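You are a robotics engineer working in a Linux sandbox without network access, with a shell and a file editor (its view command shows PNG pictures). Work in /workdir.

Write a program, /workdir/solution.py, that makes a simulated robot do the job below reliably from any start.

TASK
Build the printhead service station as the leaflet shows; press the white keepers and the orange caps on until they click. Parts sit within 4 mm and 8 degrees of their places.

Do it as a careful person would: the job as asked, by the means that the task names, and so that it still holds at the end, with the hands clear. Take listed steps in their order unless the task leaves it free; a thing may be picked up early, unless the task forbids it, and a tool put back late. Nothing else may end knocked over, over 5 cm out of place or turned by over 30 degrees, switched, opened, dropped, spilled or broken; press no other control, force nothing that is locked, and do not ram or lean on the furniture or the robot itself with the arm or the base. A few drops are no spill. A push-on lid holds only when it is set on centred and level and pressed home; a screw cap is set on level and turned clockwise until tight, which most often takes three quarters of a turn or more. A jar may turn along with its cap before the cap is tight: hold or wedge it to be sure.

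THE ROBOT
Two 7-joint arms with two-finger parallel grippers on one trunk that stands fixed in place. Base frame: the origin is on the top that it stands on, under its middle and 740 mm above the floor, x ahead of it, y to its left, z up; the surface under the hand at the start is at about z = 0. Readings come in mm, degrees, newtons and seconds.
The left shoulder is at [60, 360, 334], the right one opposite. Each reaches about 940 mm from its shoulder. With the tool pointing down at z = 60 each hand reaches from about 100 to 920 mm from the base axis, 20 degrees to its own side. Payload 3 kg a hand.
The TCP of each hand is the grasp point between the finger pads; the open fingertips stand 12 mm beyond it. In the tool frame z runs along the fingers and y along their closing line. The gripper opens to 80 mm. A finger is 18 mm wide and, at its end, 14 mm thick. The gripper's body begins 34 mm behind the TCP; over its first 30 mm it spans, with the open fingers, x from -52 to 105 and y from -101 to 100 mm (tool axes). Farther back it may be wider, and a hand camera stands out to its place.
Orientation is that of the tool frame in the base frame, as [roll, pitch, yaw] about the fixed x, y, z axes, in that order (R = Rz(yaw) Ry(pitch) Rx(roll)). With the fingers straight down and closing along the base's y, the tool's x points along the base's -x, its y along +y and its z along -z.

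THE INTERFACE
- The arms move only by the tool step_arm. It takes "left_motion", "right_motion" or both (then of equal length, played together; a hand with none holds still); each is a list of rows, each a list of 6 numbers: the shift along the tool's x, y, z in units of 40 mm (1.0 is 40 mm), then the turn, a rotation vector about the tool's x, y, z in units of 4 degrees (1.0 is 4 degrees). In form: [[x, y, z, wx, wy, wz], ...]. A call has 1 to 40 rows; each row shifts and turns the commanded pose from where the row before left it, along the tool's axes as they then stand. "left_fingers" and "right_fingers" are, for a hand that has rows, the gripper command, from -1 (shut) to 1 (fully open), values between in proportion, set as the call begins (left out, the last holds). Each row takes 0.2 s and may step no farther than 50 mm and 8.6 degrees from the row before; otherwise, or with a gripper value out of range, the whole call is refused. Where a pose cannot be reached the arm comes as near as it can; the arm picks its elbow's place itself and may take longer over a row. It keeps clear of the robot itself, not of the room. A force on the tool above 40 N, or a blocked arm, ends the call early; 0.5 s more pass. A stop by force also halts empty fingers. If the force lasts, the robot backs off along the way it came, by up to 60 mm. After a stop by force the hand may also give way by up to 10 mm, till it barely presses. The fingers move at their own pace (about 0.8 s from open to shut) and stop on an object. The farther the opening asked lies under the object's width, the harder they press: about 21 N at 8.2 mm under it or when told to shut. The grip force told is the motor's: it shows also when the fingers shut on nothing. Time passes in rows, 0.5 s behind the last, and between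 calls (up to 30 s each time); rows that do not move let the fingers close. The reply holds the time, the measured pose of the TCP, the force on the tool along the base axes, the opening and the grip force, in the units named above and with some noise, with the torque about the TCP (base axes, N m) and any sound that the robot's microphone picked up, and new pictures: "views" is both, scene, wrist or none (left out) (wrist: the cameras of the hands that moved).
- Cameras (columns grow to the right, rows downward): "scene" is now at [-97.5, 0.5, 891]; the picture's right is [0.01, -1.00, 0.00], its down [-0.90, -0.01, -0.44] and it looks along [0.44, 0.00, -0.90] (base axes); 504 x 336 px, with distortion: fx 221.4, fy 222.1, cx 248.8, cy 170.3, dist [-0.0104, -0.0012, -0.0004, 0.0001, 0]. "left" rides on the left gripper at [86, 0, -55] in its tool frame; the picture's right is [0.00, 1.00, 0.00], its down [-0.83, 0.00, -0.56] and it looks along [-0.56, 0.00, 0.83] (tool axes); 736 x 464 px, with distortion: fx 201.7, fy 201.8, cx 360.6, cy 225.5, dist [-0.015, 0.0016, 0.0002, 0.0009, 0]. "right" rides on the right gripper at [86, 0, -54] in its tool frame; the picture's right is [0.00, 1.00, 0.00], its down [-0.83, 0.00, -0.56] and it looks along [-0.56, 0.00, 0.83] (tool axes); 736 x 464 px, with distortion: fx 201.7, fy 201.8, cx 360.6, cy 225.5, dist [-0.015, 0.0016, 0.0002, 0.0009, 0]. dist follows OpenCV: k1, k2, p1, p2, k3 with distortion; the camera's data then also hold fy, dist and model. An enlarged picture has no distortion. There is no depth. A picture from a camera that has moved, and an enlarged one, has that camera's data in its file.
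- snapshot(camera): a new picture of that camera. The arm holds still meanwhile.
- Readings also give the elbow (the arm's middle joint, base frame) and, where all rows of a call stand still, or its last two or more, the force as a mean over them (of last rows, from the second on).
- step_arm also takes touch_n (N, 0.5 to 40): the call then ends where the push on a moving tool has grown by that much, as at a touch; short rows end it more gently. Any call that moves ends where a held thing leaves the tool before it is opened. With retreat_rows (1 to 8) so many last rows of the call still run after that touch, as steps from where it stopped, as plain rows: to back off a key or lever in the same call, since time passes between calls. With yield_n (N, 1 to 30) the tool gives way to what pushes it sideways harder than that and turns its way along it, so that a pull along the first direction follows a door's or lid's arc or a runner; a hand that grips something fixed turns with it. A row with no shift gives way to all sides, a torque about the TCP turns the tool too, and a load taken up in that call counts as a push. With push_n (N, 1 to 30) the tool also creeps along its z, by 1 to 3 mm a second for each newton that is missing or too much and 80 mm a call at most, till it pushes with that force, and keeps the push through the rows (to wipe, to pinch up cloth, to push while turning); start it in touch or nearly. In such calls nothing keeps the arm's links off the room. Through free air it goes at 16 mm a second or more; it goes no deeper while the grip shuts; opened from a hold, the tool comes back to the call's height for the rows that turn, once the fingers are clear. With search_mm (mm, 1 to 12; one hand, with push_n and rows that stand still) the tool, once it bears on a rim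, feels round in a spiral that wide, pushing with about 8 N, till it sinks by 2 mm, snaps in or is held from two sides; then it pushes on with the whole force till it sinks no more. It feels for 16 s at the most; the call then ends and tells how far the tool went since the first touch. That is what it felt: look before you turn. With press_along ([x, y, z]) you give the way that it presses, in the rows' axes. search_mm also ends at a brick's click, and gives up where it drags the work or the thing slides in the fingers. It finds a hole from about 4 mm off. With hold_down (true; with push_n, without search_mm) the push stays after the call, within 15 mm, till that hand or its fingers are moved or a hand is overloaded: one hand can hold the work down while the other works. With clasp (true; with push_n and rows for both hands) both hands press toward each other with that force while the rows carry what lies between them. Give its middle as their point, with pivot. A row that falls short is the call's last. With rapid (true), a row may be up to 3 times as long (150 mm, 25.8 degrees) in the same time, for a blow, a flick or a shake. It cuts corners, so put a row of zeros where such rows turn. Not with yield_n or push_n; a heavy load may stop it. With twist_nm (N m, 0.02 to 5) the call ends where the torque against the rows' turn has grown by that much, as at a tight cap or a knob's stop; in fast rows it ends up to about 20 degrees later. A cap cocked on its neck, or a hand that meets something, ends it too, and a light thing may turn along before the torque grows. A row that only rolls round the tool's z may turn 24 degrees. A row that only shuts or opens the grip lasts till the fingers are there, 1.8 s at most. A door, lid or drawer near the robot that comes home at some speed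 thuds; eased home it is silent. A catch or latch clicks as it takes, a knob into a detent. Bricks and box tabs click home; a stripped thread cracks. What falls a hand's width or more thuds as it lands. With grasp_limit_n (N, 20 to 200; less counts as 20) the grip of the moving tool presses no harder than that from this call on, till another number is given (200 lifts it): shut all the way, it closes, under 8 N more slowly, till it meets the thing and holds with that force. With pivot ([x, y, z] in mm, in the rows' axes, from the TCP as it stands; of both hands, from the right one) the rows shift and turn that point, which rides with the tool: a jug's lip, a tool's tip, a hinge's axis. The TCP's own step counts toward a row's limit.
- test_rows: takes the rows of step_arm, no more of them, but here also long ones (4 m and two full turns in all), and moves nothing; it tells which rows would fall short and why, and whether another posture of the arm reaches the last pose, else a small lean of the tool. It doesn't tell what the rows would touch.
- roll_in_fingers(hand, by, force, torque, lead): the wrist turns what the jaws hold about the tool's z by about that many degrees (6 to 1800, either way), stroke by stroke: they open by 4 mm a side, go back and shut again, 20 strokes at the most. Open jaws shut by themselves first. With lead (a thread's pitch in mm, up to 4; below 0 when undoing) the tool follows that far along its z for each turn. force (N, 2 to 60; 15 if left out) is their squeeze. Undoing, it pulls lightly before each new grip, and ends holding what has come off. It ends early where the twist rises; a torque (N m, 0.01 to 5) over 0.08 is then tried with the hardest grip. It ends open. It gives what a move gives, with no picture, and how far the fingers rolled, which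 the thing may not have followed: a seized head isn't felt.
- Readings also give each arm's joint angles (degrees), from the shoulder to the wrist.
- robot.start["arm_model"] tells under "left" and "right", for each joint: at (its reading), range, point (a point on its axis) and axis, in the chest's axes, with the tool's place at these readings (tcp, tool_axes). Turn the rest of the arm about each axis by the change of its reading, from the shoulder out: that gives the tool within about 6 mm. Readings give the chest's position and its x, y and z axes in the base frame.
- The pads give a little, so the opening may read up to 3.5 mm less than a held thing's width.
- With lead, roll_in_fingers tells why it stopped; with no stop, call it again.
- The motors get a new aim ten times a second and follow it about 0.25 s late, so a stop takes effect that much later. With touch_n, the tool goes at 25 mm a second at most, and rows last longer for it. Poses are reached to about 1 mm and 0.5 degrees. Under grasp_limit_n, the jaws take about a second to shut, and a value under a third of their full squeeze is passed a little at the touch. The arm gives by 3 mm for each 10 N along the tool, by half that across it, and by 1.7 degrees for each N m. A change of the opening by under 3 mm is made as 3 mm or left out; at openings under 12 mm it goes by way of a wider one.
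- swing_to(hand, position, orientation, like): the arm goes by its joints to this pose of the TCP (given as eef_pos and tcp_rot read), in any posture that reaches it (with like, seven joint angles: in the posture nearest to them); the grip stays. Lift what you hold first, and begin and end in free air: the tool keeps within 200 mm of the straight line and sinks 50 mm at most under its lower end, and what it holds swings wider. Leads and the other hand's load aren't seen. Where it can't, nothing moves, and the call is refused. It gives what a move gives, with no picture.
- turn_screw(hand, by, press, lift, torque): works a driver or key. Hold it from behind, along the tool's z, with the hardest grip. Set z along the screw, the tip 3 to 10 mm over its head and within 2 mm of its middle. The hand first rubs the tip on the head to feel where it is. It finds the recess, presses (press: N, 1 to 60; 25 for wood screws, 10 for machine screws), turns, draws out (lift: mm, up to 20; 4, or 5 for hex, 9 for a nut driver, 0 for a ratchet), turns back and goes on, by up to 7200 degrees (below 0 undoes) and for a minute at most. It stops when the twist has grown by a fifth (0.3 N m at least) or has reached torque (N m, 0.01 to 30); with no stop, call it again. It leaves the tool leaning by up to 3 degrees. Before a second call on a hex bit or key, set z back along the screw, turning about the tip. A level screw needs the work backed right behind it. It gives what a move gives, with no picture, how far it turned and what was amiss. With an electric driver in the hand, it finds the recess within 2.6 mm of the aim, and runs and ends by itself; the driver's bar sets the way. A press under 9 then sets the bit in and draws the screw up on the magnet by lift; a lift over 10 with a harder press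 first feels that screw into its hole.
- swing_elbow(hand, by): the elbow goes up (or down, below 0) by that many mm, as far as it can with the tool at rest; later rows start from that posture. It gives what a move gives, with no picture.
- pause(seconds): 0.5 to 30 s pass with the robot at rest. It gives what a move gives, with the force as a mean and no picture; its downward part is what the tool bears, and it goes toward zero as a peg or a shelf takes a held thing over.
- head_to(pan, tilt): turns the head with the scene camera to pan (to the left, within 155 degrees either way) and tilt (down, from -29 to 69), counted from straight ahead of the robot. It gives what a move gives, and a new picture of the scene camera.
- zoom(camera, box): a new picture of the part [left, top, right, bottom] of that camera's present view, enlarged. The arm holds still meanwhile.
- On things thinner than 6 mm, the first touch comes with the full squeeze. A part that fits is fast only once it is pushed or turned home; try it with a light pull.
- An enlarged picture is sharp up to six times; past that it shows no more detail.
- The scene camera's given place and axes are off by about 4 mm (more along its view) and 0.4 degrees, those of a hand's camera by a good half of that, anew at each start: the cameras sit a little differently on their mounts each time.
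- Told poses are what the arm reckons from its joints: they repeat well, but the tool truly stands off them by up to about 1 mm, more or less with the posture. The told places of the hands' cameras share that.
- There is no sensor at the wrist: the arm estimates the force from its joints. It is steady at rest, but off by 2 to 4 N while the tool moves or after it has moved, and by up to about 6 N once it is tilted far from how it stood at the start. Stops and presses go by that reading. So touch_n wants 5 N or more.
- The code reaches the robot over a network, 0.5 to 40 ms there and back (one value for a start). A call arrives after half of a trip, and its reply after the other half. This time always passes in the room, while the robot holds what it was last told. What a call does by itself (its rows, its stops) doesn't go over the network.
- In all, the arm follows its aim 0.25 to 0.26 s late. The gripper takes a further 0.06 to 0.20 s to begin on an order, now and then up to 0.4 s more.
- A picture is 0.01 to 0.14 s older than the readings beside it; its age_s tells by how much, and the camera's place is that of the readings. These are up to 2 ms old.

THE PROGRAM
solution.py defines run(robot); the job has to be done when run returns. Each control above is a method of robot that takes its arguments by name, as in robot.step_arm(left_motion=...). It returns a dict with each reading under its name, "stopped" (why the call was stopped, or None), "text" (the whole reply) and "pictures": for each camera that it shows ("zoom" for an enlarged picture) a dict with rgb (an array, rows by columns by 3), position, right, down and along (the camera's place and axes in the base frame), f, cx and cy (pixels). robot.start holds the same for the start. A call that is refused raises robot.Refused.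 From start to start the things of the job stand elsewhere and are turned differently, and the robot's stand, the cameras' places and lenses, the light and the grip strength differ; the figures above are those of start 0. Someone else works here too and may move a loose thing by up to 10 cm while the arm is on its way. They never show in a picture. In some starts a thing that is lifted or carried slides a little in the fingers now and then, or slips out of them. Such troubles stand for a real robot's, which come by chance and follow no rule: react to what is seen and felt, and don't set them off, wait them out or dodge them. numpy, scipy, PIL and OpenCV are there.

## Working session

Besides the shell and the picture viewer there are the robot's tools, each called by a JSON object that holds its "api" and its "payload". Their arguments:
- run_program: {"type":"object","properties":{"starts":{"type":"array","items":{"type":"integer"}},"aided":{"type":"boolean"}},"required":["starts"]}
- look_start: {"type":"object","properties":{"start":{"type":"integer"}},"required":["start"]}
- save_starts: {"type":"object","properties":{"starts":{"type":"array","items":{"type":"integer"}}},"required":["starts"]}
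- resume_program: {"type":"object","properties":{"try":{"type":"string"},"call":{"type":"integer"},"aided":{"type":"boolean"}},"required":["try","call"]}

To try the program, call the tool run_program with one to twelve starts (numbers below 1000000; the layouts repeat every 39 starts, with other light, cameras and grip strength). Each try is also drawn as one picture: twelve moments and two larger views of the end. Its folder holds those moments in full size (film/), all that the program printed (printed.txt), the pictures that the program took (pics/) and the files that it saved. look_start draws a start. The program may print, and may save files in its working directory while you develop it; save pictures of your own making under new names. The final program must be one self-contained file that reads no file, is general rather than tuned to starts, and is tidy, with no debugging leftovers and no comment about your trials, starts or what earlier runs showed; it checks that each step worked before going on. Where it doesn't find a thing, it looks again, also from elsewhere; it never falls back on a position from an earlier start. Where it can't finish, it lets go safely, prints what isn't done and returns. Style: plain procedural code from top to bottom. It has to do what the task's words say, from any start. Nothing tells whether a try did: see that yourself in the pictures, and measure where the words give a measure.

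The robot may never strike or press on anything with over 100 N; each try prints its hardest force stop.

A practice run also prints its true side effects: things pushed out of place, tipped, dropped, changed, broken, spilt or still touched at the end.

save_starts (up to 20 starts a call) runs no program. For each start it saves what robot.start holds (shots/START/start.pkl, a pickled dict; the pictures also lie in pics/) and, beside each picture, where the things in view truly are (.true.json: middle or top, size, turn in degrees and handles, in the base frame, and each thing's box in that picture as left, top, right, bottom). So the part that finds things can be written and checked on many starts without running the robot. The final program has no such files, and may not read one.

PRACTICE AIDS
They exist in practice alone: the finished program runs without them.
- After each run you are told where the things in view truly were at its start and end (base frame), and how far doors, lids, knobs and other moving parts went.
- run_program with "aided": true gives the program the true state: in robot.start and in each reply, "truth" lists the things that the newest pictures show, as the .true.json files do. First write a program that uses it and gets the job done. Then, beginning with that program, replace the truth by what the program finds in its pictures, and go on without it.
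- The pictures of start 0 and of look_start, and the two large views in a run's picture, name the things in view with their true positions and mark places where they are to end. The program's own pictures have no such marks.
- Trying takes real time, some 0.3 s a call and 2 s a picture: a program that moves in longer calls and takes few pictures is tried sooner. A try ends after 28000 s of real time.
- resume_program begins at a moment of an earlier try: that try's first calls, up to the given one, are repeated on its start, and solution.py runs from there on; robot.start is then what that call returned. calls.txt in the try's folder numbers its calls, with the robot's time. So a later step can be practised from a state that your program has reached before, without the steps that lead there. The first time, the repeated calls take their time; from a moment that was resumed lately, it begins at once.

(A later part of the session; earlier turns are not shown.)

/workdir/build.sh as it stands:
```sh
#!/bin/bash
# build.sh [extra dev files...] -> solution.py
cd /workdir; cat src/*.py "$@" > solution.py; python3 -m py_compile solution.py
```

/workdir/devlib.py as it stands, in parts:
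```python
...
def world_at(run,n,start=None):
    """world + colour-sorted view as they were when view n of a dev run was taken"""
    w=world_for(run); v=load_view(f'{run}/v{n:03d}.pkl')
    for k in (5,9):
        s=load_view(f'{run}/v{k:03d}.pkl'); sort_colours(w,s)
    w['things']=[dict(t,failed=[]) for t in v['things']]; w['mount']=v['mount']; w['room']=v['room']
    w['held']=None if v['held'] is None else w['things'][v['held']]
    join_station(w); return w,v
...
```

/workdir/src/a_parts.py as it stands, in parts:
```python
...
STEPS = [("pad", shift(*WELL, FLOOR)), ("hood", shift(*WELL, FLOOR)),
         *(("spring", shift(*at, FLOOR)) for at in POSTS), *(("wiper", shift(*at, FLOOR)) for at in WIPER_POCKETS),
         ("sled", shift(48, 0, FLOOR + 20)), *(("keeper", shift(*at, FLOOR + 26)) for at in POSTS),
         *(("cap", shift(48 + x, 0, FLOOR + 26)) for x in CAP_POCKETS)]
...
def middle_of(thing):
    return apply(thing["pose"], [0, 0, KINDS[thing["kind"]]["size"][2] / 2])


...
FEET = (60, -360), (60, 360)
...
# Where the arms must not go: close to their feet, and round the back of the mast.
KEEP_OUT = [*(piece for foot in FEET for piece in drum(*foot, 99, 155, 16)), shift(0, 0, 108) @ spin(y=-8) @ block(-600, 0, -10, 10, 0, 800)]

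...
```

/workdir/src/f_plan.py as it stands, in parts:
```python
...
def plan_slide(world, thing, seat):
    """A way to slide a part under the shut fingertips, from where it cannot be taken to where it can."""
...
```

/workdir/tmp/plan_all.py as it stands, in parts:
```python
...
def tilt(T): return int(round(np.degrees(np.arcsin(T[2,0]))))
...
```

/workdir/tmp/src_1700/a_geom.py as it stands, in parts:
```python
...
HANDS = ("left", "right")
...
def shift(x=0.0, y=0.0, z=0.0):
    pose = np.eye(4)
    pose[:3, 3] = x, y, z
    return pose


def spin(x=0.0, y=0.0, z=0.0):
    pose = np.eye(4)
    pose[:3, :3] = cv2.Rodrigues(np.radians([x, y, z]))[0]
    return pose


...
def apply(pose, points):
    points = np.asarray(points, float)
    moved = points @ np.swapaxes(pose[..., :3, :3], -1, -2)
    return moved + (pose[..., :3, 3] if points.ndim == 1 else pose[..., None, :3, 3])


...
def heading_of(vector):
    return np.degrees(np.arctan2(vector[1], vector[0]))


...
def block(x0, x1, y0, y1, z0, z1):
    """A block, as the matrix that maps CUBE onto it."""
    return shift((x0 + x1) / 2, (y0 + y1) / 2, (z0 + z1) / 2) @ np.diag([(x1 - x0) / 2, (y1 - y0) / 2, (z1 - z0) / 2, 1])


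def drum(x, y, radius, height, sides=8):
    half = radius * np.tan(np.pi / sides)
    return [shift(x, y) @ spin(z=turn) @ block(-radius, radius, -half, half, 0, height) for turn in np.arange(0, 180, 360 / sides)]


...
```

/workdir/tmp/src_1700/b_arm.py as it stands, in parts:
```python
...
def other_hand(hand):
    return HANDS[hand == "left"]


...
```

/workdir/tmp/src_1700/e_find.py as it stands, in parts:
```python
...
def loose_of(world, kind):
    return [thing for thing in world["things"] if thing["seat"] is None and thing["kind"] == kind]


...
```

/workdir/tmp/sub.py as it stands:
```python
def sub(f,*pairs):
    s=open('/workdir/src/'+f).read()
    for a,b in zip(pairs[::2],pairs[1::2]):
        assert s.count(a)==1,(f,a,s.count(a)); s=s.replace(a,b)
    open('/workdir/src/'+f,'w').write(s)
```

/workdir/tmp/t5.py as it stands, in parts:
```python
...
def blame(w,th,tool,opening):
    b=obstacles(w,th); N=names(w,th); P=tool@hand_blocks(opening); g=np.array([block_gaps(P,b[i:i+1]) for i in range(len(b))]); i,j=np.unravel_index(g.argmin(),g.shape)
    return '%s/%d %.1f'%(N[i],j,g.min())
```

```bash
cd /workdir; cat src/g_job.py; cat devtail.py
```

```text
# ---------------------------------------------------------------- close looks

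# Where the tool may be for a look at a part: (mm towards the camera's side, mm up, tilt, extra cost).
VANTAGES = [(40, 118, 0, 0), (60, 98, 20, 0), (-130, 90, 34, 40), (-100, 80, 50, 60), (70, 185, 0, 80)]


def view_of(world, hand, thing, margin):
    return sort_colours(world, look(world, hand, corners_of(thing), margin))


def find_again(world, thing, views):
    """Finds a loose part anew in the views; tells whether it is there."""
    kind, old, astray = thing["kind"], thing["pose"], thing["doubt"] == WIDE_LOOK
    twins = [middle_of(other) for other in loose_of(world, kind) if other is not thing and other["doubt"] < WIDE_LOOK]
    found = [seen for seen in recognise(world, views, kind, [] if astray else [old])
             if seen["score"] > 0.9 - 0.2 * (astray and is_perched(seen)) + 0.001 * np.linalg.norm(middle_of(seen) - middle_of(thing))
             and all(np.linalg.norm(middle_of(seen) - twin) > 10 for twin in twins)]
    if found:
        pose = max(found, key=lambda seen: seen["score"] - 0.3 * is_perched(seen))["pose"]
        turn = heading_of(pose[:3, :2].T @ old[:3, 0])
        if not KINDS[kind]["round"] or abs(pose[2, 2]) < 0.9:
            turn = 180 * round(turn / 180)
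        thing["pose"] = pose @ spin(z=turn)
    return bool(found)


def vantage_points(world, thing):
    """Postures from which a hand's camera sees the part, the handiest first; a lying part is seen from one of its ends."""
    middle, blocks, options = middle_of(thing), obstacles(world), []
    for hand, heading, (out, up, tilt, extra) in itertools.product(HANDS, range(0, 360, 30), VANTAGES):
        way = spin(z=heading)[:3, 0]
        tool = shift(*(middle + out * way + up * UP)) @ pointing_down(heading, tilt)
        cost, posture = best_stance(stances(world, hand, tool, 80, blocks), posture_of(world, hand))
        if posture is not None:
            sideways = abs(way @ thing["pose"][:3, 2]) < 0.8 and abs(thing["pose"][2, 2]) < 0.5
            hidden = point_gaps(np.linspace(middle, apply(tool, MOUNT[:3, 3]), 40), obstacles(world, thing)).min() < 3
            options.append((cost + extra + 8 * (not is_parked(world, other_hand(hand))) + 100 * sideways + 150 * hidden, hand, posture, way))
    return [option[1:] for option in sorted(options, key=lambda option: option[0])]


def inspect(world, thing):
    """Settles where a part is and which way round; a part that is not seen from three sides is struck off."""
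    middle, views, ways, found = middle_of(thing), [], [], False
    for hand, posture, way in vantage_points(world, thing):
        if all(way @ other < 0.4 for other in ways) and park(world, other_hand(hand)) and swing(world, hand, posture):
            open_wide(world, hand)
            views, ways = views + [view_of(world, hand, thing, thing["doubt"])], ways + [way]
            wanted = 1 if thing["doubt"] == WIDE_LOOK else 3 if is_perched(thing) else 1 + KINDS[thing["kind"]]["round"]
            found = len(views) >= wanted and find_again(world, thing, views)
            if len(views) == 3 or found and (thing["doubt"] == WIDE_LOOK or not is_perched(thing)):
                break
    else:
        found = find_again(world, thing, views) if views else thing["doubt"] == CLOSE_LOOK
    if found:
        thing["doubt"] = CLOSE_LOOK if thing["doubt"] == WIDE_LOOK else 0
        return
    if thing["doubt"] == CLOSE_LOOK:
        world["dismissed"].append(middle)
    world["things"] = [other for other in world["things"] if other is not thing]
    world["mishaps"] += 1


def refit_station(world, view):
    """Corrects the station's pose from a close view; tells whether it is where it was thought to be."""
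    start, others = world["things"][0]["pose"], blockers(view, [thing for thing in world["things"] if thing["seat"] is None])
    pose, share = fit_shape(view, KINDS["station"]["shape"], start, [2.5, 2.5, 0.1, 0.03, 0.03, 1], others)
    note("station", step_between(start, pose), round(share, 2))
    if share > 0.5:
        place_station(world, settled("station", pose))
    return share > 0.5


def refit_grip(world, view, thing, hold):
    """Corrects how the part sits between the fingers, where it may have slid; tells whether it was seen there."""
    inside = dict(view, eye=world["mount"][hold["hand"]])
    fits = [fit_shape(inside, KINDS[thing["kind"]]["shape"], hold["grip"], [slide, 0.15, slide, 0.3, twist, 0.3],
                      [(hand_shape(view["opening"]), shift())]) for slide, twist in ((1.5, 2.5), (4, 8))]
    for pose, share in fits: note("grip", step_between(hold["grip"], pose), round(share, 2))
    pose, share = fits[int(fits[1][1] > fits[0][1] + 0.05)]
    if share > 0.3:
        hold["grip"] = pose
    thing["pose"] = view["tool"] @ hold["grip"]
    return share > 0.3


def sits_in_seat(world, hand, thing):
    view = look(world, hand, corners_of(thing), 15)
    others = blockers(view, [other for other in world["things"] if other is not thing])
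    pose, share = fit_shape(view, KINDS[thing["kind"]]["shape"], thing["pose"], [1.5, 1.5, 0.7, 2, 2, 0.03 if KINDS[thing["kind"]]["round"] else 2], others)
    note("seated", step_between(thing["pose"], pose), round(share, 2))
    return share > 0.35 and near(pose, thing["pose"], 3.5, 7)


# ---------------------------------------------------------------- taking, seating and putting down

# How far above its seat each part first meets its guide, and where a part is tried next (mm) if it does not go in.
LEADS = dict(pad=14.2, hood=28, spring=36.2, wiper=9.2, sled=16.2, keeper=10.2, cap=5)
OFFSETS = [(0, 0), (0, 0), (1.2, 0), (-0.6, 1), (-0.6, -1)]
CLICKING = ("keeper", "cap")


def has_hold(world, hold):
    return 0.45 * hold["width"] < world["now"][hold["hand"] + "_width"] < hold["width"] + 2.5


def rise(world, hand, height, way=UP):
    """Draws the tool up to the height."""
    lack = height - world["aim"][hand][2, 3]
    if lack > 1:
        glide(world, hand, shift(*lack * way) @ world["aim"][hand], 15)


def fits_at(world, thing, hand, tool, opening):
    pieces = tool @ hand_blocks(opening)
    return block_gaps(pieces, obstacles(world, thing)).min() > -0.7 and lowest(pieces) > -0.5 and in_reach(world, hand, tool)


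def take(world, thing, hold):
    """Picks the part up; tells whether the hand holds it."""
    hand, way, planned = hold["hand"], hold["way"], thing["pose"]
    if not (park(world, other_hand(hand)) and swing(world, hand, hold["posture"])):
        thing["failed"].append((hand, hold["tool"]))
        return False
    set_fingers(world, hand, hold["width"] + APPROACH_PLAY)
    if not is_perched(thing) and not find_again(world, thing, [view_of(world, hand, thing, 15)]):
        thing["failed"].append((hand, hold["tool"]))
        thing["doubt"] = WIDE_LOOK
        return False
    tool = hold["tool"] = thing["pose"] @ inverse(planned) @ hold["tool"]
    if not same_rest(thing["kind"], planned, thing["pose"], 8):
        return False
    if not fits_at(world, thing, hand, tool, hold["width"] + APPROACH_PLAY):
        thing["failed"].append((hand, tool))
        return False
    if glide(world, hand, shift(*40 * way) @ tool) and (glide(world, hand, tool, 5, touch_n=7) or near(world["aim"][hand], tool, 2.5, 2)):
        set_fingers(world, hand, 0)
        note("took", step_between(tool, tool_of(world, hand)), hold["width"], world["now"][hand + "_width"])
        if has_hold(world, hold):
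            world["held"], thing["hold"], hold["grip"] = thing, hold, gripped(thing, tool_of(world, hand))
            rise(world, hand, tool[2, 3] + HOVER, way)
            return True
        set_fingers(world, hand, hold["width"] + APPROACH_PLAY)
    rise(world, hand, tool[2, 3] + HOVER, way)
    thing["failed"].append((hand, tool))
    thing["doubt"] = WIDE_LOOK
    return False


def let_go(world, thing, hold, play, way=UP):
    hand = hold["hand"]
    thing["pose"], world["held"] = tool_of(world, hand) @ hold["grip"], None
    set_fingers(world, hand, hold["width"] + play)
    rise(world, hand, world["aim"][hand][2, 3] + HOVER, way)


def set_down(world, thing, hold, release):
    """Lowers the held part to its release and lets go, unless something stops it well above that."""
    hand, tool, way = hold["hand"], release["tool"], release["way"]
    if glide(world, hand, shift(*45 * way) @ tool) and glide(world, hand, shift(*6 * way) @ tool, 5, touch_n=6):
        glide(world, hand, tool, 1.5, touch_n=6)
    short = tool_of(world, hand)[2, 3] - tool[2, 3]
    if has_hold(world, hold) and short < 14:
        if short > 1.5:
            glide(world, hand, shift(z=-min(short, 4)) @ world["aim"][hand])
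        let_go(world, thing, hold, APPROACH_PLAY, way)
        thing.update(pose=settled(thing["kind"], thing["pose"]), failed=[])
    else:
        rise(world, hand, tool[2, 3] + HOVER, way)


def aim_at_seat(world, thing, hold, goal):
    """The tool pose that puts the held part in its seat, from one picture of both; None if either is amiss."""
    hand = hold["hand"]
    thing["pose"] = tool_of(world, hand) @ hold["grip"]
    view = look(world, hand, np.r_[corners_of(thing), corners_of(dict(thing, pose=world["things"][0]["pose"] @ goal))], 22)
    if not refit_grip(world, view, thing, hold):
        return None
    if not refit_station(world, view):
        world["stale"] = True
        return None
    tool = world["things"][0]["pose"] @ goal @ inverse(hold["grip"])
    return tool if fits_at(world, thing, hand, tool, hold["width"] + RELEASE_PLAY) else None


def press(world, hand, forces, heard):
    """Presses straight down, ever harder, until there have been more clicks than were heard before."""
    for force in forces:
        if world["clicks"] == heard:
            glide(world, hand, shift(z=-4 - 0.4 * force) @ world["aim"][hand], 1, touch_n=force)


def press_with_fingertips(world, hand, thing, heard):
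    tool = tool_of(world, hand)
    top = apply(thing["pose"], [0, 0, KINDS[thing["kind"]]["size"][2]])
    tool[:3, 3] = top - 12 * tool[:3, 2]
    set_fingers(world, hand, 0)
    if glide(world, hand, shift(z=12) @ tool):
        glide(world, hand, shift(z=-4) @ tool, 2, touch_n=7)
        press(world, hand, (16, 26, 36), heard)
    rise(world, hand, tool[2, 3] + HOVER)


def feel_round(world, hand, radius):
    """Presses down lightly while the tool goes once round a small level circle."""
    aim, angles = world["aim"][hand], np.radians(np.arange(0, 361, 45))
    circle = np.pad(radius * np.c_[np.cos(angles), np.sin(angles)], ((1, 2), (0, 1)))
    rows = np.pad(np.diff(circle, axis=0) @ aim[:3, :3] / 40, ((0, 0), (0, 3)))
    call(world, "step_arm", **{hand + "_motion": rows.tolist()}, push_n=8, press_along=(-aim[2, :3]).tolist())
    tool = tool_of(world, hand)
    world["aim"][hand] = tool if world["now"]["stopped"] else shift(z=tool[2, 3] - aim[2, 3]) @ aim


def insert(world, thing, hold, goal):
    """Lowers the held part into its seat, feeling for the way where it catches; tells whether it went in."""
    hand, above, heard = hold["hand"], LEADS[thing["kind"]] + 7, world["clicks"]
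    tool = aim_at_seat(world, thing, hold, goal)
    for x, y in OFFSETS:
        if tool is None or not glide(world, hand, shift(z=above) @ tool, 15):
            return False
        tool = aim_at_seat(world, thing, hold, goal)
        if tool is None or not glide(world, hand, shift(x, y, above) @ tool):
            return False
        glide(world, hand, shift(x, y, -5) @ tool, 2.5, touch_n=7)
        for radius in (0.8, 1.5, 2.2, None):
            short = tool_of(world, hand)[2, 3] - tool[2, 3]
            note("down", step_between(tool, tool_of(world, hand)))
            if world["clicks"] > heard or short < 3 and has_hold(world, hold):
                return True
            if radius and has_hold(world, hold):
                feel_round(world, hand, radius)
        rise(world, hand, tool[2, 3] + above)
    return False


def seat_part(world, thing, seat, hold, goal):
    """Puts the held part in its seat, presses it home if it is one that clicks, and checks it."""
    hand, clicks, heard = hold["hand"], thing["kind"] in CLICKING, world["clicks"]
    if not insert(world, thing, hold, goal):
        return
    if clicks:
        press(world, hand, (16, 24), heard)
    let_go(world, thing, hold, RELEASE_PLAY)
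    thing["pose"] = world["things"][0]["pose"] @ seat
    sits = sits_in_seat(world, hand, thing)
    if clicks and sits and world["clicks"] == heard:
        press_with_fingertips(world, hand, thing, heard)
    if world["clicks"] > heard if clicks else sits:
        thing["seat"] = seat
        join_station(world)
    else:
        thing["doubt"] = WIDE_LOOK
        world["mishaps"] += 1


def carries(world, hold):
    return world["held"] is not None and has_hold(world, hold)


def leave_here(world, thing, hold):
    """Lowers the held part onto whatever is under it and lets go."""
    aim = world["aim"][hold["hand"]]
    glide(world, hold["hand"], shift(z=10 - aim[2, 3]) @ aim, 3, touch_n=6)
    let_go(world, thing, hold, APPROACH_PLAY)
    thing["doubt"] = WIDE_LOOK


def put_back(world, thing, hold):
    """Puts the held part down where it came from, or else on a free spot, or else on whatever is under it."""
    hand = hold["hand"]
    note("PUT BACK")
    rise(world, hand, 100)
    for turns_left in (None, 0, 1, 0, 1, 2)[int(is_perched(dict(thing, pose=hold["tool"] @ hold["grip"]))):]:
        if carries(world, hold):
            world["stances"] = {}
            release = hold if turns_left is None else plan_set_down(world, thing, None, hold, posture_of(world, hand), turns_left)
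            if release and swing(world, hand, release["posture"]):
                set_down(world, thing, hold, release)
    if carries(world, hold):
        leave_here(world, thing, hold)
    thing["failed"].append((hand, hold["tool"]))


def deliver(world, thing, seat, hold, release):
    """Takes the held part to its release; if that goes wrong, it is put back, or noted as fallen."""
    hand = hold["hand"]
    for _ in range(3):
        if release and carries(world, hold) and swing(world, hand, release["posture"]):
            if release["turns left"] < 0:
                seat_part(world, thing, seat, hold, release["goal"])
            else:
                set_down(world, thing, hold, release)
            break
        if release and carries(world, hold):
            world["stances"] = {}
            release = plan_release(world, thing, seat, hold, posture_of(world, hand), release["turns left"])
    if carries(world, hold):
        put_back(world, thing, hold)
    if world["held"]:
        note("FELL")
        thing.update(pose=resting(thing["kind"], spin(), *tool_of(world, hand)[:2, 3]), doubt=WIDE_LOOK, failed=[])
        world["held"] = None
        world["mishaps"] += 1
        rise(world, hand, 120)


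# ---------------------------------------------------------------- the job


def slide_part(world, thing, seat):
    """Slides the part under the fingertips to where it can be taken; tells whether there was a way to try."""
    plan = None if is_perched(thing) else plan_slide(world, thing, seat)
    note("SLIDE", thing["kind"], plan and (plan["hand"], plan["way"], plan["tool"][:3, 0]))
    if not plan:
        return False
    hand, tool, back = plan["hand"], plan["tool"], along_fingers(plan["tool"])
    thing["failed"].append((hand, tool))
    if park(world, other_hand(hand)) and swing(world, hand, plan["posture"]) and fits_at(world, thing, hand, tool, 0):
        set_fingers(world, hand, 0)
        if glide(world, hand, shift(*12 * back) @ tool, 15):
            glide(world, hand, shift(z=-4) @ tool, 2, touch_n=6)
            glide(world, hand, shift(*plan["way"]) @ world["aim"][hand], 2.5, push_n=6, press_along=(-tool[2, :3]).tolist())
            thing.update(pose=shift(*plan["way"]) @ thing["pose"], failed=[], doubt=WIDE_LOOK)
        rise(world, hand, tool[2, 3] + HOVER, back)
    return True


def drag_chassis(world):
    """Slides the empty chassis a little by one of its walls, and has the bench surveyed again."""
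    plan = plan_drag(world)
    note("DRAG", plan and {k: plan[k] for k in ("cost", "hand", "width")}, plan and step_between(world["things"][0]["pose"], plan["end"] @ plan["grip"]))
    if not plan:
        world["dragged"] = True
        return
    hand, world["stale"] = plan["hand"], True
    if park(world, other_hand(hand)) and swing(world, hand, plan["posture"]):
        set_fingers(world, hand, plan["width"] + APPROACH_PLAY)
        found = refit_station(world, look(world, hand, plan["end"][:3, 3] - 15 * UP, 60))
        tool = world["things"][0]["pose"] @ inverse(plan["grip"])
        if found and glide(world, hand, shift(z=40) @ tool) and glide(world, hand, tool, 5, touch_n=7):
            set_fingers(world, hand, 0)
            world["dragged"] = has_hold(world, plan)
            if world["dragged"]:
                glide(world, hand, plan["end"], 2, touch_n=12)
                place_station(world, settled("station", tool_of(world, hand) @ plan["grip"]))
            set_fingers(world, hand, plan["width"] + APPROACH_PLAY)
        rise(world, hand, tool[2, 3] + HOVER)


def move_part(world, thing, seat):
    """Moves the part one step nearer to its seat (or just aside, without a seat); tells whether there was a way to try."""
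    plan = plan_transfer(world, thing, seat)
    note("PLAN", thing["kind"], plan and (plan[0]["hand"], plan[1]["turns left"], round(float(plan[0]["width"]))))
    if plan and take(world, thing, plan[0]):
        deliver(world, thing, seat, *plan)
    return bool(plan)


def work_on(world, kind, seat):
    """Does whatever comes next for one step of the leaflet."""
    if world["stale"] or not loose_of(world, kind):
        note("SURVEY")
        world["stale"] = False
        survey(world)
        if len(station_of(world)) == 1 and not world["dragged"] and not seats_in_reach(world, world["things"][0]["pose"], 90):
            return drag_chassis(world)
    parts = sorted(loose_of(world, kind), key=lambda thing: (not is_perched(thing), thing["doubt"] < WIDE_LOOK, not is_upright(thing), thing["doubt"]))
    for thing in parts:
        if thing["doubt"]:
            note("INSPECT", kind, thing["doubt"])
            return inspect(world, thing)
        if len(thing["failed"]) in (3, 6) and slide_part(world, thing, seat) or move_part(world, thing, seat):
            return
    for thing in parts:
        if slide_part(world, thing, seat):
            return
        if thing["failed"]:
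            thing["failed"] = []
            return
        others = [other for other in world["things"] if other["seat"] is None and other is not thing]
        for other in sorted(others, key=lambda other: np.linalg.norm(middle_of(other) - middle_of(thing)))[:2]:
            if np.linalg.norm(middle_of(other) - middle_of(thing)) < 120 and move_part(world, other, None):
                return
    world["stale"], world["unreached"] = True, {hand: [] for hand in HANDS}
    world["dead ends"] += 1


def get_ready(world):
    """Parks both arms and calibrates their cameras."""
    for hand, arm in world["arms"].items():
        parked = tool_in(arm, world["other posture"][other_hand(hand)])
        glide(world, hand, parked, 35, **{hand + "_fingers": 1.0})
    for hand in HANDS:
        for x, y in ((310, 430), (310, 250), (250, 100)):
            tool = shift(x, y * side_of(hand), 120) @ pointing_down(180, 25)
            if park(world, other_hand(hand)) and swing_to_pose(world, hand, tool) and calibrate_camera(world, hand):
                break


def follow_leaflet(world):
    """Takes the steps in their order, and stops at one that cannot be done."""
    for kind, seat in steps_left(world):
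        world["dead ends"] = 0
        for attempt in itertools.count():
            if attempt == 40 or world["dead ends"] == 4:
                return
            work_on(world, kind, seat)
            if any(thing["seat"] is seat for thing in world["things"]):
                break


def run(robot):
    world = make_world(robot)
    try:
        get_ready(world)
        follow_leaflet(world)
    except robot.Refused as refusal:
        print("The robot refused a call:", refusal)
    if world["held"]:
        leave_here(world, world["held"], world["held"]["hold"])
    for hand in HANDS:
        park(world, hand)
    if steps_left(world):
        print("Not done: these parts are not in place:", ", ".join(kind for kind, _ in steps_left(world)))

# ===== development harness =====
import pickle,time
np.set_printoptions(suppress=True,linewidth=200,precision=2)
_log=open('log.txt','w'); _n=[0]; _t0=time.time(); _W={}
def note(*a): print('   ',*a,file=_log,flush=True)
_call=call
def call(world,method,**k):
    _W['w']=world
    try: r=_call(world,method,**k)
    except world['robot'].Refused as e: print('REFUSED',method,str(e)[:60],k.get('hand'),np.round(k.get('position',[0])),np.round(k.get('like',[0])).astype(int),'from',np.round(world['now'].get(k.get('hand','left')+'_joint angles')).astype(int),file=_log,flush=True); raise
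    h=k.get('hand') or k.get('camera') or ('left' if 'left_motion' in k else 'right'); n=world['now']
    extra=[l[:150] for l in r['text'].split('\n') if not l.startswith(('left_','right_','chest','head ','time_s','left joints','right joints','hardest press'))]
    opts={a:b for a,b in k.items() if not a.endswith('motion') and a not in ('hand','position','orientation','like','box','camera')}
    if method!='zoom': print('%5.0f %6.1f'%(time.time()-_t0,n['time_s']),method[:5],h[0],opts or '',n[h+'_eef_pos'],'F',n[h+'_force'],'w',n[h+'_width'],np.round(n[h+'_joint angles']).astype(int) if method=='swing_to' else '',*extra,file=_log,flush=True)
    if 'truth' in r: _W['truth']=r['truth']
    return r
_enlarge=enlarge
def enlarge(world,hand,box):
    v=_enlarge(world,hand,box); _n[0]+=1
    d={k:x for k,x in v.items() if k not in ('tone','rgb')}; d['png']=cv2.imencode('.png',v['rgb'])[1]; d['truth']=_W.get('truth'); d['time']=world['now']['time_s']
    d['mount']=world['mount']; d['things']=[{k:x for k,x in t.items() if k not in('failed','hold')} for t in world['things']]; d['held']=next((i for i,t in enumerate(world['things']) if t is world['held']),None); d['room']=world['room']
    d['posture']={h:posture_of(world,h) for h in HANDS}
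    pickle.dump(d,open('v%03d.pkl'%_n[0],'wb')); note('view',_n[0]); v['truth']=d['truth']
    return v
_run=run
def run(robot):
    _run(robot); note('END')
_survey=survey; _ns=[0]
def survey(world):
    _ns[0]+=1
    if _ns[0]>7: note('TOO MANY SURVEYS'); return False
    return _survey(world)
def in_reach(world, hand, goal):
    t=world["robot"].test_rows(**{hand + "_motion": rows_between(world["aim"][hand], goal, 25)[:40]})["text"]
    if "fall short" in t: note('UNREACHABLE',t[:200])
    return "fall short" not in t
```

```bash
cd /workdir; cat tmp/sub.py; cat tmp/t15.py; cat tmp/exp_slide.py; cat tmp/plan_all.py; cat tmp/plan.py; cat tmp/inject.py
```

```text
def sub(f,*pairs):
    s=open('/workdir/src/'+f).read()
    for a,b in zip(pairs[::2],pairs[1::2]):
        assert s.count(a)==1,(f,a,s.count(a)); s=s.replace(a,b)
    open('/workdir/src/'+f,'w').write(s)
exec(open('/workdir/tmp/t5.py').read())
def show(p): return p and (p[0]['hand'],round(p[0]['width']),tilt(p[0]['tool']),round(heading_of(p[0]['tool'][:,0])),p[0]['tool'][:3,3],p[0]['posture'].round(),p[1]['turns left'])
for run,kind,n,st in (('runs/026_start1','cap',None,12),('runs/026_start22','cap',None,12),('runs/026_start3','sled',35,6)):
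    n=n or max(int(f[-7:-4]) for f in glob.glob(run+'/v*.pkl'))
    w,v=world_at(run,n)
    for h in HANDS: w['now'][h+'_joint angles']=w['other posture'][other_hand(h)]
    th=loose_of(w,kind)[0]; print(run,middle_of(th))
    for k in range(4):
        t0=time.time(); p=plan_transfer(w,th,STEPS[st][1]); print('  ',show(p),round(time.time()-t0),p and blame(w,th,p[0]['tool'],p[0]['width']+10),flush=True)
        if not p: break
        th['failed'].append((p[0]['hand'],p[0]['tool']))

import os
_S=int(os.getcwd().split('start')[-1]) if 'start' in os.getcwd() else -1
JOBS={22:[('cap',(165,-386),'slide')],23:[('cap',(154,-428),'slide')]}
def follow_leaflet(world):
    survey(world)
    for kind,at,how in JOBS[_S]:
        th=min(loose_of(world,kind),key=lambda t:np.linalg.norm(middle_of(t)[:2]-at)); note('EXP',kind,how,middle_of(th),heading_of(th['pose'][:,1]))
        if how=='slide': slide_part(world,th,None)
        else:
            world['stances']={}; plan=plan_move(world,th,None,round(1-th['pose'][2,2]),(30,-30) if kind!='pad' else (15,-15)); note('EXP plan',plan and plan[0]['width'])
            if plan and take(world,th,plan[0]): deliver(world,th,None,*plan)
        note('EXP expected',middle_of(th),heading_of(th['pose'][:,1]),th['pose'][2,2]); th['doubt']=WIDE_LOOK; inspect(world,th); note('EXP found',middle_of(th),heading_of(th['pose'][:,1]),th['pose'][2,2])
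exec(open('/workdir/devlib.py').read())
class R: pass
def load(s):
    T={}
    for f in glob.glob(f'shots/{s}/pics/*.true.json'):
        for t in json.load(open(f))['things']: T[t['name'],tuple(t['centre'])]=t
    for f in sorted(glob.glob(f'runs/0*_start{s}/v0[01]*.pkl'))[-40:]:
        v=pickle.load(open(f,'rb'))
        if v.get('time',99)<45:
            for t in v['truth'] or []:
                if not any(k[0]==t['name'] and np.linalg.norm(np.subtract(k[1],t['centre']))<5 for k in T): T[t['name'],tuple(t['centre'])]=t
    r=R(); r.start=pickle.load(open(f'shots/{s}/start.pkl','rb')); w=make_world(r); w['things']=truth_things(T.values()); w['room']=truth_room(T.values())
    for h in HANDS: w['now'][h+'_joint angles']=w['other posture'][other_hand(h)]
    return w
import os; ALL=os.environ.get('ALL')
def tilt(T): return int(round(np.degrees(np.arcsin(T[2,0]))))
for s in map(int,sys.argv[1:] if __name__=="__main__" else []):
    w=load(s); out=[]; t0=time.time()
    for kind,seat in STEPS:
        c=[t for t in w['things'] if t['kind']==kind and t['seat'] is None]
        if not c: continue
        th=dict.setdefault(c[0],'failed',[]) or c[0]; o=kind+':'
        for _ in range(5):
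            p=plan_transfer(w,th,seat)
            if p is None:
                q=plan_slide(w,th,seat)
                if q is None: o+='NONE%s'%th['pose'][:2,3].round(); break
                o+='PUSH(%s %d %s)'%(q['hand'][0],tilt(q['tool']),q['way'][:2].round()); th['pose']=shift(*q['way'])@th['pose']; continue
            p,r=p; h=p['hand']; oh=other_hand(h); w['now'][oh+'_joint angles']=w['other posture'][h]
            r1=plan_swings(w,h,p['posture'],[]); w['now'][h+'_joint angles']=p['posture']; w['trail'][h]+=r1 or []; w['held']=th; th['hold']=p
            r2=plan_swings(w,h,r['posture'],[]); w['trail'][h]+=r2 or []; w['held']=None; w['now'][h+'_joint angles']=r['posture']
            o+='[%s %d/%d c%d %s%s]'%(h[0],tilt(p['tool']),tilt(r['tool']),r['cost'],len(r1) if r1 else 'X',len(r2) if r2 else 'X')
            P=r['tool']@p['grip']
            if 'goal' in r: th['pose']=P; th['seat']=seat; break
            th['pose']=settled(kind,P)
        else: o+='LOOP'
        out.append(o); ALL and print(o,round(time.time()-t0),flush=True)
    print(s,len(out),round(time.time()-t0),' '.join(o for o in out if ALL or any(k in o for k in('X','NONE','LOOP','PUSH','52'))),flush=True)

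ALL=('pad','hood','spring','wiper','sled','keeper','cap')
PLAN={17:{'station':('pad','hood','spring','wiper')},19:{'station':('wiper','sled','keeper','cap')},20:{'station':('keeper','cap'),'moved':('pad','wiper'),'chassis':('hood','sled')},
22:{'bench':('spring','wiper','sled','keeper','cap')},2:{'bench':('hood','keeper'),'station':('cap','sled')},3:{},4:{},11:{}}

# ===== injected troubles (development only): PLAN maps start number -> set of troubles
import os
_S=int(os.getcwd().split('start')[-1]) if 'start' in os.getcwd() else -1
_rng=np.random.default_rng(_S+7); _T=PLAN.get(_S,{}); _cnt={}
def _once(tag,kind,n=1):
    _cnt[tag,kind]=_cnt.get((tag,kind),0)+1
    return _cnt[tag,kind]<=n
if 'wiggle' in _T:
    _insert=insert
    def insert(world,thing,hold,goal):
        a=_rng.uniform(0,6.28); r=_rng.uniform(1.5,2.6); OFFSETS[0]=(r*np.cos(a),r*np.sin(a)); note('EXP offset',thing['kind'],np.round(OFFSETS[0],1))
        return _insert(world,thing,hold,goal)
def _drop(world,hand,way):
    note('EXP drop',world['held']['kind'],way)
    w=world['now'][hand+'_width']; aim=world['aim'][hand]
    set_fingers(world,hand,w-1.5) if False else None
    glide(world,hand,shift(*way)@aim,max(np.linalg.norm(way)/4,1),**{hand+'_fingers':float(np.clip((w+5)/40-1,-1,1))})
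    set_fingers(world,hand,w+5); call(world,'pause',seconds=0.5); set_fingers(world,hand,0); set_fingers(world,hand,0)
_deliver=deliver
def deliver(world,thing,seat,hold,release):
    k=thing['kind']; hand=hold['hand']
    if k in _T.get('bench',()) and _once('bench',k):
        d=(release['tool'][:3,3]-hold['tool'][:3,3])*[1,1,0]; d=unit(d)*min(np.linalg.norm(d)*0.5,_rng.uniform(60,140))
        rise(world,hand,_rng.uniform(90,150)); _drop(world,hand,d)
    elif k in _T.get('station',()) and release['turns left']<0 and _once('station',k):
        if swing(world,hand,release['posture']): _drop(world,hand,np.r_[_rng.normal(0,18,2),0])
    return _deliver(world,thing,seat,hold,release)
_take=take
def take(world,thing,hold):
    return _take(world,thing,hold)
_move=move_part
def move_part(world,thing,seat):
    k=thing['kind']; a=_rng.uniform(0,6.28); d=_rng.uniform(30,100)*np.array([np.cos(a),np.sin(a),0])
    if k in _T.get('moved',()) and _once('moved',k):
        m=middle_of(thing); thing['pose']=shift(*(m+d))@spin(z=_rng.uniform(-40,40))@shift(*-m)@thing['pose']; note('EXP moved',k,d)
    if k in _T.get('chassis',()) and _once('chassis',k):
        place_station(world,shift(*d)@world['things'][0]['pose']@spin(z=_rng.uniform(-20,20))); note('EXP moved chassis',d)
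    return _move(world,thing,seat)
```

```bash
cd /workdir; python3 - <<'E'
exec(open('tmp/sub.py').read())
sub('a_parts.py','''KEEP_OUT = [*(piece for foot in FEET for piece in drum(*foot, 99, 155, 16)), shift(0, 0, 108) @ spin(y=-8) @ block(-600, 0, -10, 10, 0, 800)]''',
'''KEEP_OUT = [*(piece for foot in FEET for piece in (*drum(*foot, 94.5, 35, 16), *shift(z=35) @ drum(*foot, 99, 120, 16))),
            shift(0, 0, 108) @ spin(y=-8) @ block(-600, 0, -10, 10, 0, 800)]''')
E
./build.sh devtail.py; cat devlib.py | head -40; cat tmp/t5.py; timeout 550 python3 tmp/t15.py
```

```text
# offline helpers (development only)
import pickle,sys,glob,time,json
sys.path.insert(0,'/workdir')
for _f in sorted(glob.glob('/workdir/src/*.py')): exec(compile(open(_f).read(),_f,'exec'))
from mont import mont
def note(*a): pass
np.set_printoptions(suppress=True,linewidth=170,precision=2)
exec(open('/workdir/devtruth.py').read())
def load_view(path):
    d=pickle.load(open(path,'rb')); d['rgb']=cv2.imdecode(d.pop('png'),1)
    d['tone']=cv2.GaussianBlur(np.sqrt(d['rgb'].astype(np.float32)+4),(0,0),0.9); return d
def load_survey(run):
    V=[load_view(f'{run}/v{n:03d}.pkl') for n in range(1,9)]
    T=pickle.load(open(f'{run}/truth.pkl','rb')); return V,T
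def save(path,rgb): cv2.imwrite(path,np.ascontiguousarray(rgb[...,::-1]))
def tile(ims,cols):
    H=max(i.shape[0] for i in ims);W=max(i.shape[1] for i in ims)
    ims=[np.pad(i,((0,H-i.shape[0]),(0,W-i.shape[1]),(0,0))) for i in ims]
    while len(ims)%cols: ims.append(ims[0]*0)
    return np.vstack([np.hstack(ims[i:i+cols]) for i in range(0,len(ims),cols)])
class _R: pass
def world_for(run):
    s=int(run.split('start')[1]); r=_R(); r.start=pickle.load(open(f'shots/{s%39 if s%39<26 else 0}/start.pkl','rb'))
    w=make_world(r); w['bench tint']={}; return w
def survey_of(run):
    V,T=load_survey(run); w=world_for(run); M=pickle.load(open(run+'/mount.pkl','rb')); w['mount']=M
    for v in V: v['postures']=v['posture']; v['eye']=v['tool']@M[v['hand']]; sort_colours(w,v)
    return w,V,T
def world_at(run,n,start=None):
    """world + colour-sorted view as they were when view n of a dev run was taken"""
    w=world_for(run); v=load_view(f'{run}/v{n:03d}.pkl')
    for k in (5,9):
        s=load_view(f'{run}/v{k:03d}.pkl'); sort_colours(w,s)
    w['things']=[dict(t,failed=[]) for t in v['things']]; w['mount']=v['mount']; w['room']=v['room']
    w['held']=None if v['held'] is None else w['things'][v['held']]
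    join_station(w); return w,v
def draw(v,items,path=None):
    im=v['rgb'].copy()
    for kind,pose,col in items:
        pts,_=visible_edges(v,KINDS[kind]['shape'],pose,[])
__name__='x'
exec(open('/workdir/tmp/plan_all.py').read())
def setup(s,n):
    w=load(s)
    for kind,seat in STEPS[:n]:
        c=[t for t in w['things'] if t['kind']==kind and t['seat'] is None]; th=c[0]; th['seat']=seat; th['pose']=w['things'][0]['pose']@seat
    kind,seat=STEPS[n]; w['stances']={}
    return w,[t for t in w['things'] if t['kind']==kind and t['seat'] is None][0],seat
def names(w,th):
    out=['stand']*len(STAND)+['keep']*len(KEEP_OUT)+['room%d'%i for i in range(len(w['room']))]
    for t in w['things']:
        if t is not th: out+=[t['kind']]*len(blocks_of(t))
    return out
def blame(w,th,tool,opening):
    b=obstacles(w,th); N=names(w,th); P=tool@hand_blocks(opening); g=np.array([block_gaps(P,b[i:i+1]) for i in range(len(b))]); i,j=np.unravel_index(g.argmin(),g.shape)
    return '%s/%d %.1f'%(N[i],j,g.min())
runs/026_start1 [104.22 -68.59   6.5 ]
   ('right', 18, -24, -92, array([104.13, -71.02,  15.62]), array([ -33.,   27.,   81.,  171., -142.,   17.,   97.]), 1) 4 stand/7 6.8
   ('left', 33, -8, -32, array([102.77, -68.95,  14.14]), array([  2.,  52.,  72., 140., -64.,  50., -89.]), 1) 3 hood/6 4.7
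   ('left', 25, -8, -77, array([104.41, -69.4 ,  14.14]), array([   3.,   60.,   75.,  137.,  -70.,   64., -128.]), 1) 3 hood/5 3.9
   ('left', 25, -16, -77, array([104.59, -70.2 ,  15.02]), array([  12.,   51.,   69.,  131.,  -54.,   63., -137.]), 1) 5 hood/5 3.9
runs/026_start22 [ 164.85 -385.55    6.5 ]
   None 3 None
runs/026_start3 [ 151.53 -201.44    5.5 ]
   ('left', 51, 24, -178, array([ 153.97, -201.35,   15.62]), array([ 36.,  37.,  38., 117.,   1.,  40.,  70.]), 0) 2 keep/7 1.3
   ('left', 51, -24, 2, array([ 153.97, -201.35,   15.62]), array([  26.,   43.,   47.,  117.,  -12.,   41., -101.]), 0) 2 keep/7 1.3
   ('left', 51, 34, -178, array([ 154.88, -201.31,   15.98]), array([ 40.,  38.,  30., 112.,  18.,  49.,  55.]), 0) 2 keep/7 10.7
   ('right', 51, 34, -178, array([ 154.88, -201.31,   15.98]), array([ 19.,  -4.,  20., 170.,  29.,  46.,  10.]), 0) 2 keep/7 10.7
```

```bash
cd /workdir; cat > tmp/t16.py <<'E'
exec(open('/workdir/tmp/t5.py').read())
for run,kind,n,st in (('runs/026_start22','cap',None,12),):
    n=n or max(int(f[-7:-4]) for f in glob.glob(run+'/v*.pkl'))
    w,v=world_at(run,n)
    for h in HANDS: w['now'][h+'_joint angles']=w['other posture'][other_hand(h)]
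    th=loose_of(w,kind)[0]; print(run,middle_of(th),heading_of(th['pose'][:,1]),th['pose'][2,:3])
    for k in range(3):
        t0=time.time(); p=plan_slide(w,th,STEPS[st][1])
        if not p: print('none'); break
        print(p['hand'],tilt(p['tool']),heading_of(p['tool'][:,0]),apply(p['tool'],[-9,0,12])-middle_of(th),p['way'],p['posture'].round(),round(time.time()-t0),blame(w,th,p['tool'],0))
        th['failed'].append((p['hand'],p['tool']))
E
timeout 500 python3 tmp/t16.py; ./build.sh devtail.py tmp/exp_slide.py
```

```text
runs/026_start22 [ 164.85 -385.55    6.5 ] 70.55789119202315 [ 1.  0. -0.]
right 58 165.0 [0.  0.  6.5] [60.  0.  0.] [-19.  14.   4. 149.  -1.  75.   1.] 6 keep/0 2.2
right 58 165.0 [ 2.9  -0.78  6.5 ] [60.  0.  0.] [-19.  14.   4. 149.  -1.  75.   1.] 6 keep/3 5.2
right 58 150.00000000000003 [ 2.6 -1.5  6.5] [60.  0.  0.] [-23.  14.  -2. 149.   4.  75.   1.] 5 keep/10 2.6
```

{"api": "run_program", "payload": {"starts": [22,23], "aided": true}}

```text
start 22: the program ran to its end; ended at 79 s after 34 calls; force stops 0; side effects: none; picture: runs/032_start22/film.png
truly, at the start (base frame, mm): station chassis middle [272.0, -164.0, 21.0], turned 114.0 degrees; waste ink pad middle [217.0, 296.0, 14.0], turned -24.0 degrees; spittoon hood middle [147.0, 23.0, 17.0], turned 169.0 degrees; nozzle wiper middle [409.0, -88.0, 16.0], turned 146.0 degrees; nozzle wiper middle [228.0, 66.0, 16.0], turned -83.0 degrees; sled spring middle [265.0, 112.0, 10.0], turned 82.0 degrees; sled spring middle [254.0, 241.0, 10.0], turned 21.0 degrees; cap sled middle [395.0, 1.0, 6.0], turned -1.0 degrees; post keeper middle [293.0, -432.0, 7.0], turned -116.0 degrees; post keeper middle [460.0, -371.0, 7.0], turned -4.0 degrees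; nozzle cap middle [278.0, -340.0, 7.0], turned -31.0 degrees; nozzle cap middle [360.0, -337.0, 7.0], turned -121.0 degrees; nozzle cap middle [463.0, -233.0, 7.0], turned 17.0 degrees; leaflet middle [610.0, -125.0, 133.0], turned -90.0 degrees; pack of surface wipes middle [601.0, 295.0, 27.0], turned -83.0 degrees
truly, at the end (base frame, mm): station chassis middle [272.0, -164.0, 21.0], turned 114.0 degrees; waste ink pad middle [217.0, 296.0, 14.0], turned -24.0 degrees; spittoon hood middle [147.0, 23.0, 17.0], turned 169.0 degrees; nozzle wiper middle [409.0, -88.0, 16.0], turned 146.0 degrees; nozzle wiper middle [228.0, 66.0, 16.0], turned -83.0 degrees; sled spring middle [265.0, 112.0, 10.0], turned 82.0 degrees; sled spring middle [254.0, 241.0, 10.0], turned 21.0 degrees; cap sled middle [395.0, 1.0, 6.0], turned -1.0 degrees; post keeper middle [293.0, -432.0, 7.0], turned -116.0 degrees; post keeper middle [460.0, -371.0, 7.0], turned -4.0 degrees; nozzle cap middle [278.0, -340.0, 7.0], turned -31.0 degrees; nozzle cap middle [360.0, -337.0, 7.0], turned -121.0 degrees; nozzle cap middle [463.0, -233.0, 7.0], turned 17.0 degrees; nozzle cap middle [167.0, -383.0, 7.0], turned -20.0 degrees; mug middle [601.0, 685.0, 48.0], turned -125.0 degrees; pack of surface wipes middle [601.0, 295.0, 27.0], turned -83.0 degrees
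Not done: these parts are not in place: pad, hood, spring, spring, wiper, wiper, sled, keeper, keeper, cap, cap, cap, cap

start 23: the program ran to its end; ended at 80 s after 34 calls; force stops 0; side effects: none; picture: runs/032_start23/film.png
truly, at the start (base frame, mm): station chassis middle [253.0, -275.0, 21.0], turned -21.0 degrees; waste ink pad middle [321.0, 58.0, 14.0], turned -23.0 degrees; spittoon hood middle [112.0, -17.0, 17.0], turned 71.0 degrees; nozzle wiper middle [330.0, 172.0, 16.0], turned 122.0 degrees; nozzle wiper middle [528.0, 200.0, 16.0], turned 126.0 degrees; sled spring middle [449.0, 229.0, 10.0], turned 114.0 degrees; sled spring middle [242.0, -87.0, 10.0], turned 128.0 degrees; cap sled middle [390.0, -86.0, 6.0], turned -1.0 degrees; post keeper middle [427.0, -301.0, 7.0], turned -140.0 degrees; post keeper middle [276.0, -143.0, 7.0], turned 160.0 degrees; nozzle cap middle [406.0, -454.0, 7.0], turned 106.0 degrees; nozzle cap middle [212.0, -32.0, 7.0], turned 73.0 degrees; nozzle cap middle [265.0, -386.0, 7.0], turned -74.0 degrees; leaflet middle [581.0, -84.0, 133.0], turned -93.0 degrees
truly, at the end (base frame, mm): station chassis middle [253.0, -275.0, 21.0], turned -21.0 degrees; waste ink pad middle [321.0, 58.0, 14.0], turned -23.0 degrees; spittoon hood middle [112.0, -17.0, 17.0], turned 71.0 degrees; nozzle wiper middle [330.0, 172.0, 16.0], turned 122.0 degrees; nozzle wiper middle [528.0, 200.0, 16.0], turned 126.0 degrees; sled spring middle [449.0, 229.0, 10.0], turned 114.0 degrees; sled spring middle [242.0, -87.0, 10.0], turned 128.0 degrees; cap sled middle [390.0, -86.0, 6.0], turned -1.0 degrees; post keeper middle [427.0, -301.0, 7.0], turned -140.0 degrees; post keeper middle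 [276.0, -143.0, 7.0], turned 160.0 degrees; nozzle cap middle [406.0, -454.0, 7.0], turned 106.0 degrees; nozzle cap middle [154.0, -429.0, 7.0], turned 136.0 degrees; nozzle cap middle [212.0, -32.0, 7.0], turned 73.0 degrees; nozzle cap middle [265.0, -386.0, 7.0], turned -74.0 degrees; pack of surface wipes middle [601.0, 345.0, 27.0], turned -83.0 degrees; mug middle [601.0, 735.0, 48.0], turned -125.0 degrees
Not done: these parts are not in place: pad, hood, spring, spring, wiper, wiper, sled, keeper, keeper, cap, cap, cap, cap
```

```bash
cd /workdir; for s in 22 23; do echo == $s; grep -n -A30 "EXP cap" runs/032_start$s/log.txt | cut -c1-220; done
```

```text
== 22
51:    EXP cap slide [ 163.23 -385.14    6.5 ] -110.07576893168304
52-    SLIDE cap ('right', array([34.64, 20.  ,  0.  ]), array([-0.46,  0.26,  0.85]))
53-   93   54.9 swing l  [430.2, 520.9, 330.2] F [-0.2, -0.1, -0.5] w 80.0 [-19 -25  -4 145  -2  60  -2]
54-   95   57.0 swing r  [259.8, -441.7, 92.1] F [3.0, 0.3, 2.5] w 80.0 [-23  14  -3 150   5  75   1]
55-   96   58.9 step_ r {'right_fingers': -1.0} [259.9, -441.7, 92.1] F [3.2, 0.3, 2.6] w 0.0 
56-   97   60.8 step_ r  [186.8, -398.4, 38.5] F [2.7, -1.0, 2.3] w 0.0 
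57-  100   63.6 step_ r {'touch_n': 6} [175.1, -391.9, 27.0] F [1.8, -1.6, 5.1] w 0.0  stopped in row 11 (right hand): the force on the tool changed by as much as was asked; the commanded pose now lies on the row's line,
58-  102   67.5 step_ r {'push_n': 6, 'press_along': [-0.848048096156426, -1.2246467991473532e-16, 0.5299192642332049]} [208.7, -372.3, 22.5] F [-0.2, -2.8, 2.1] w 0.0 
59-  104   69.8 step_ r  [305.8, -428.2, 91.6] F [0.8, 0.7, 1.7] w 0.0 
60-    EXP expected [ 197.87 -365.14    6.5 ] -110.07576893168304 -6.429256100267589e-21
61-  110   74.4 swing r  [327.8, -365.3, 96.2] F [2.1, -0.8, 2.4] w 0.0 [-28   3  26 156  -2  55   1]
62-  112   76.3 step_ r {'right_fingers': 1.0} [327.8, -365.5, 96.2] F [2.1, -0.8, 2.5] w 79.6 
63-    view 13
64-      seen cap [ 166.7  -383.46    6.5 ] [-1. -0. -0.] 1.27 0.76 | [(1.22, 0.65), (1.11, 0.58), (0.42, 0.43)]
65-      seen cap [ 277.54 -340.24    6.5 ] [-1. -0.  0.] 1.29 0.81 | [(1.27, 0.83), (0.93, 0.57), (0.39, 0.42)]
66-      seen cap [ 359.81 -336.84    6.5 ] [-1.  0. -0.] 1.28 0.79 | [(1.26, 0.73), (0.98, 0.54), (0.42, 0.4)]
67-    EXP found [ 166.7  -383.46    6.5 ] -109.57477249343282 -2.46327477296391e-21
68-  117   79.1 swing r  [429.5, -519.9, 330.6] F [1.9, 0.9, 0.2] w 79.6 [-20 -25  -4 145  -2  60  -2]
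69-    END
== 23
55:    EXP cap slide [ 154.68 -427.6     6.5 ] -139.58901829104548
56-    SLIDE cap ('right', array([ 51.96, -30.  ,   0.  ]), array([-0.46,  0.26,  0.85]))
57-   87   54.1 swing l  [429.7, 520.0, 329.6] F [0.6, -1.0, 0.2] w 80.1 [-19 -25  -4 145  -2  60  -2]
58-   89   56.2 swing r  [249.1, -482.4, 92.0] F [-3.5, -1.3, 1.0] w 80.1 [-22  15  -9 148   1  75  -2]
59-   90   58.0 step_ r {'right_fingers': -1.0} [249.3, -482.4, 92.1] F [-3.4, -1.3, 1.0] w 0.0 
60-   92   59.9 step_ r  [176.2, -440.0, 39.1] F [-2.0, -2.3, 0.7] w 0.0 
61-   95   62.9 step_ r {'touch_n': 6} [163.4, -432.3, 26.9] F [-2.2, -0.3, 2.4] w 0.0  stopped in row 12 (right hand): the force on the tool changed by as much as was asked; the commanded pose now lies on the row's line
62-   99   68.4 step_ r {'push_n': 6, 'press_along': [-0.848048096156426, -1.2246467991473532e-16, 0.5299192642332049]} [215.7, -463.2, 20.1] F [-2.4, 0.1, 1.2] w 0.0 
63-  101   71.0 step_ r  [315.2, -521.1, 90.7] F [-2.9, -0.8, -0.5] w 0.0 
64-    EXP expected [ 206.64 -457.6     6.5 ] -139.58901829104548 1.3180520738540441e-21
65-  106   74.9 swing r  [319.0, -522.8, 96.6] F [-1.6, -1.4, -1.0] w 0.0 [-23   7  -8 150   0  57  -2]
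66-  107   76.7 step_ r {'right_fingers': 1.0} [319.1, -522.9, 96.6] F [-1.5, -1.0, -1.2] w 80.1 
67-    view 13
68-      seen cap [ 265.1  -385.86    6.5 ] [-1.  0.  0.] 1.29 0.84 | [(1.2, 0.68), (1.17, 0.64), (0.39, 0.4)]
69-      seen cap [ 154.23 -429.5     6.5 ] [-1. -0. -0.] 1.27 0.81 | [(1.25, 0.76), (1.2, 0.64), (0.75, 0.41)]
70-    EXP found [ 154.23 -429.5     6.5 ] 46.582806271593306 -3.667648945353246e-20
71-  113   79.7 swing r  [429.7, -520.0, 330.9] F [0.6, -2.0, -1.9] w 80.1 [-19 -25  -4 145  -2  61  -2]
72-    END
```

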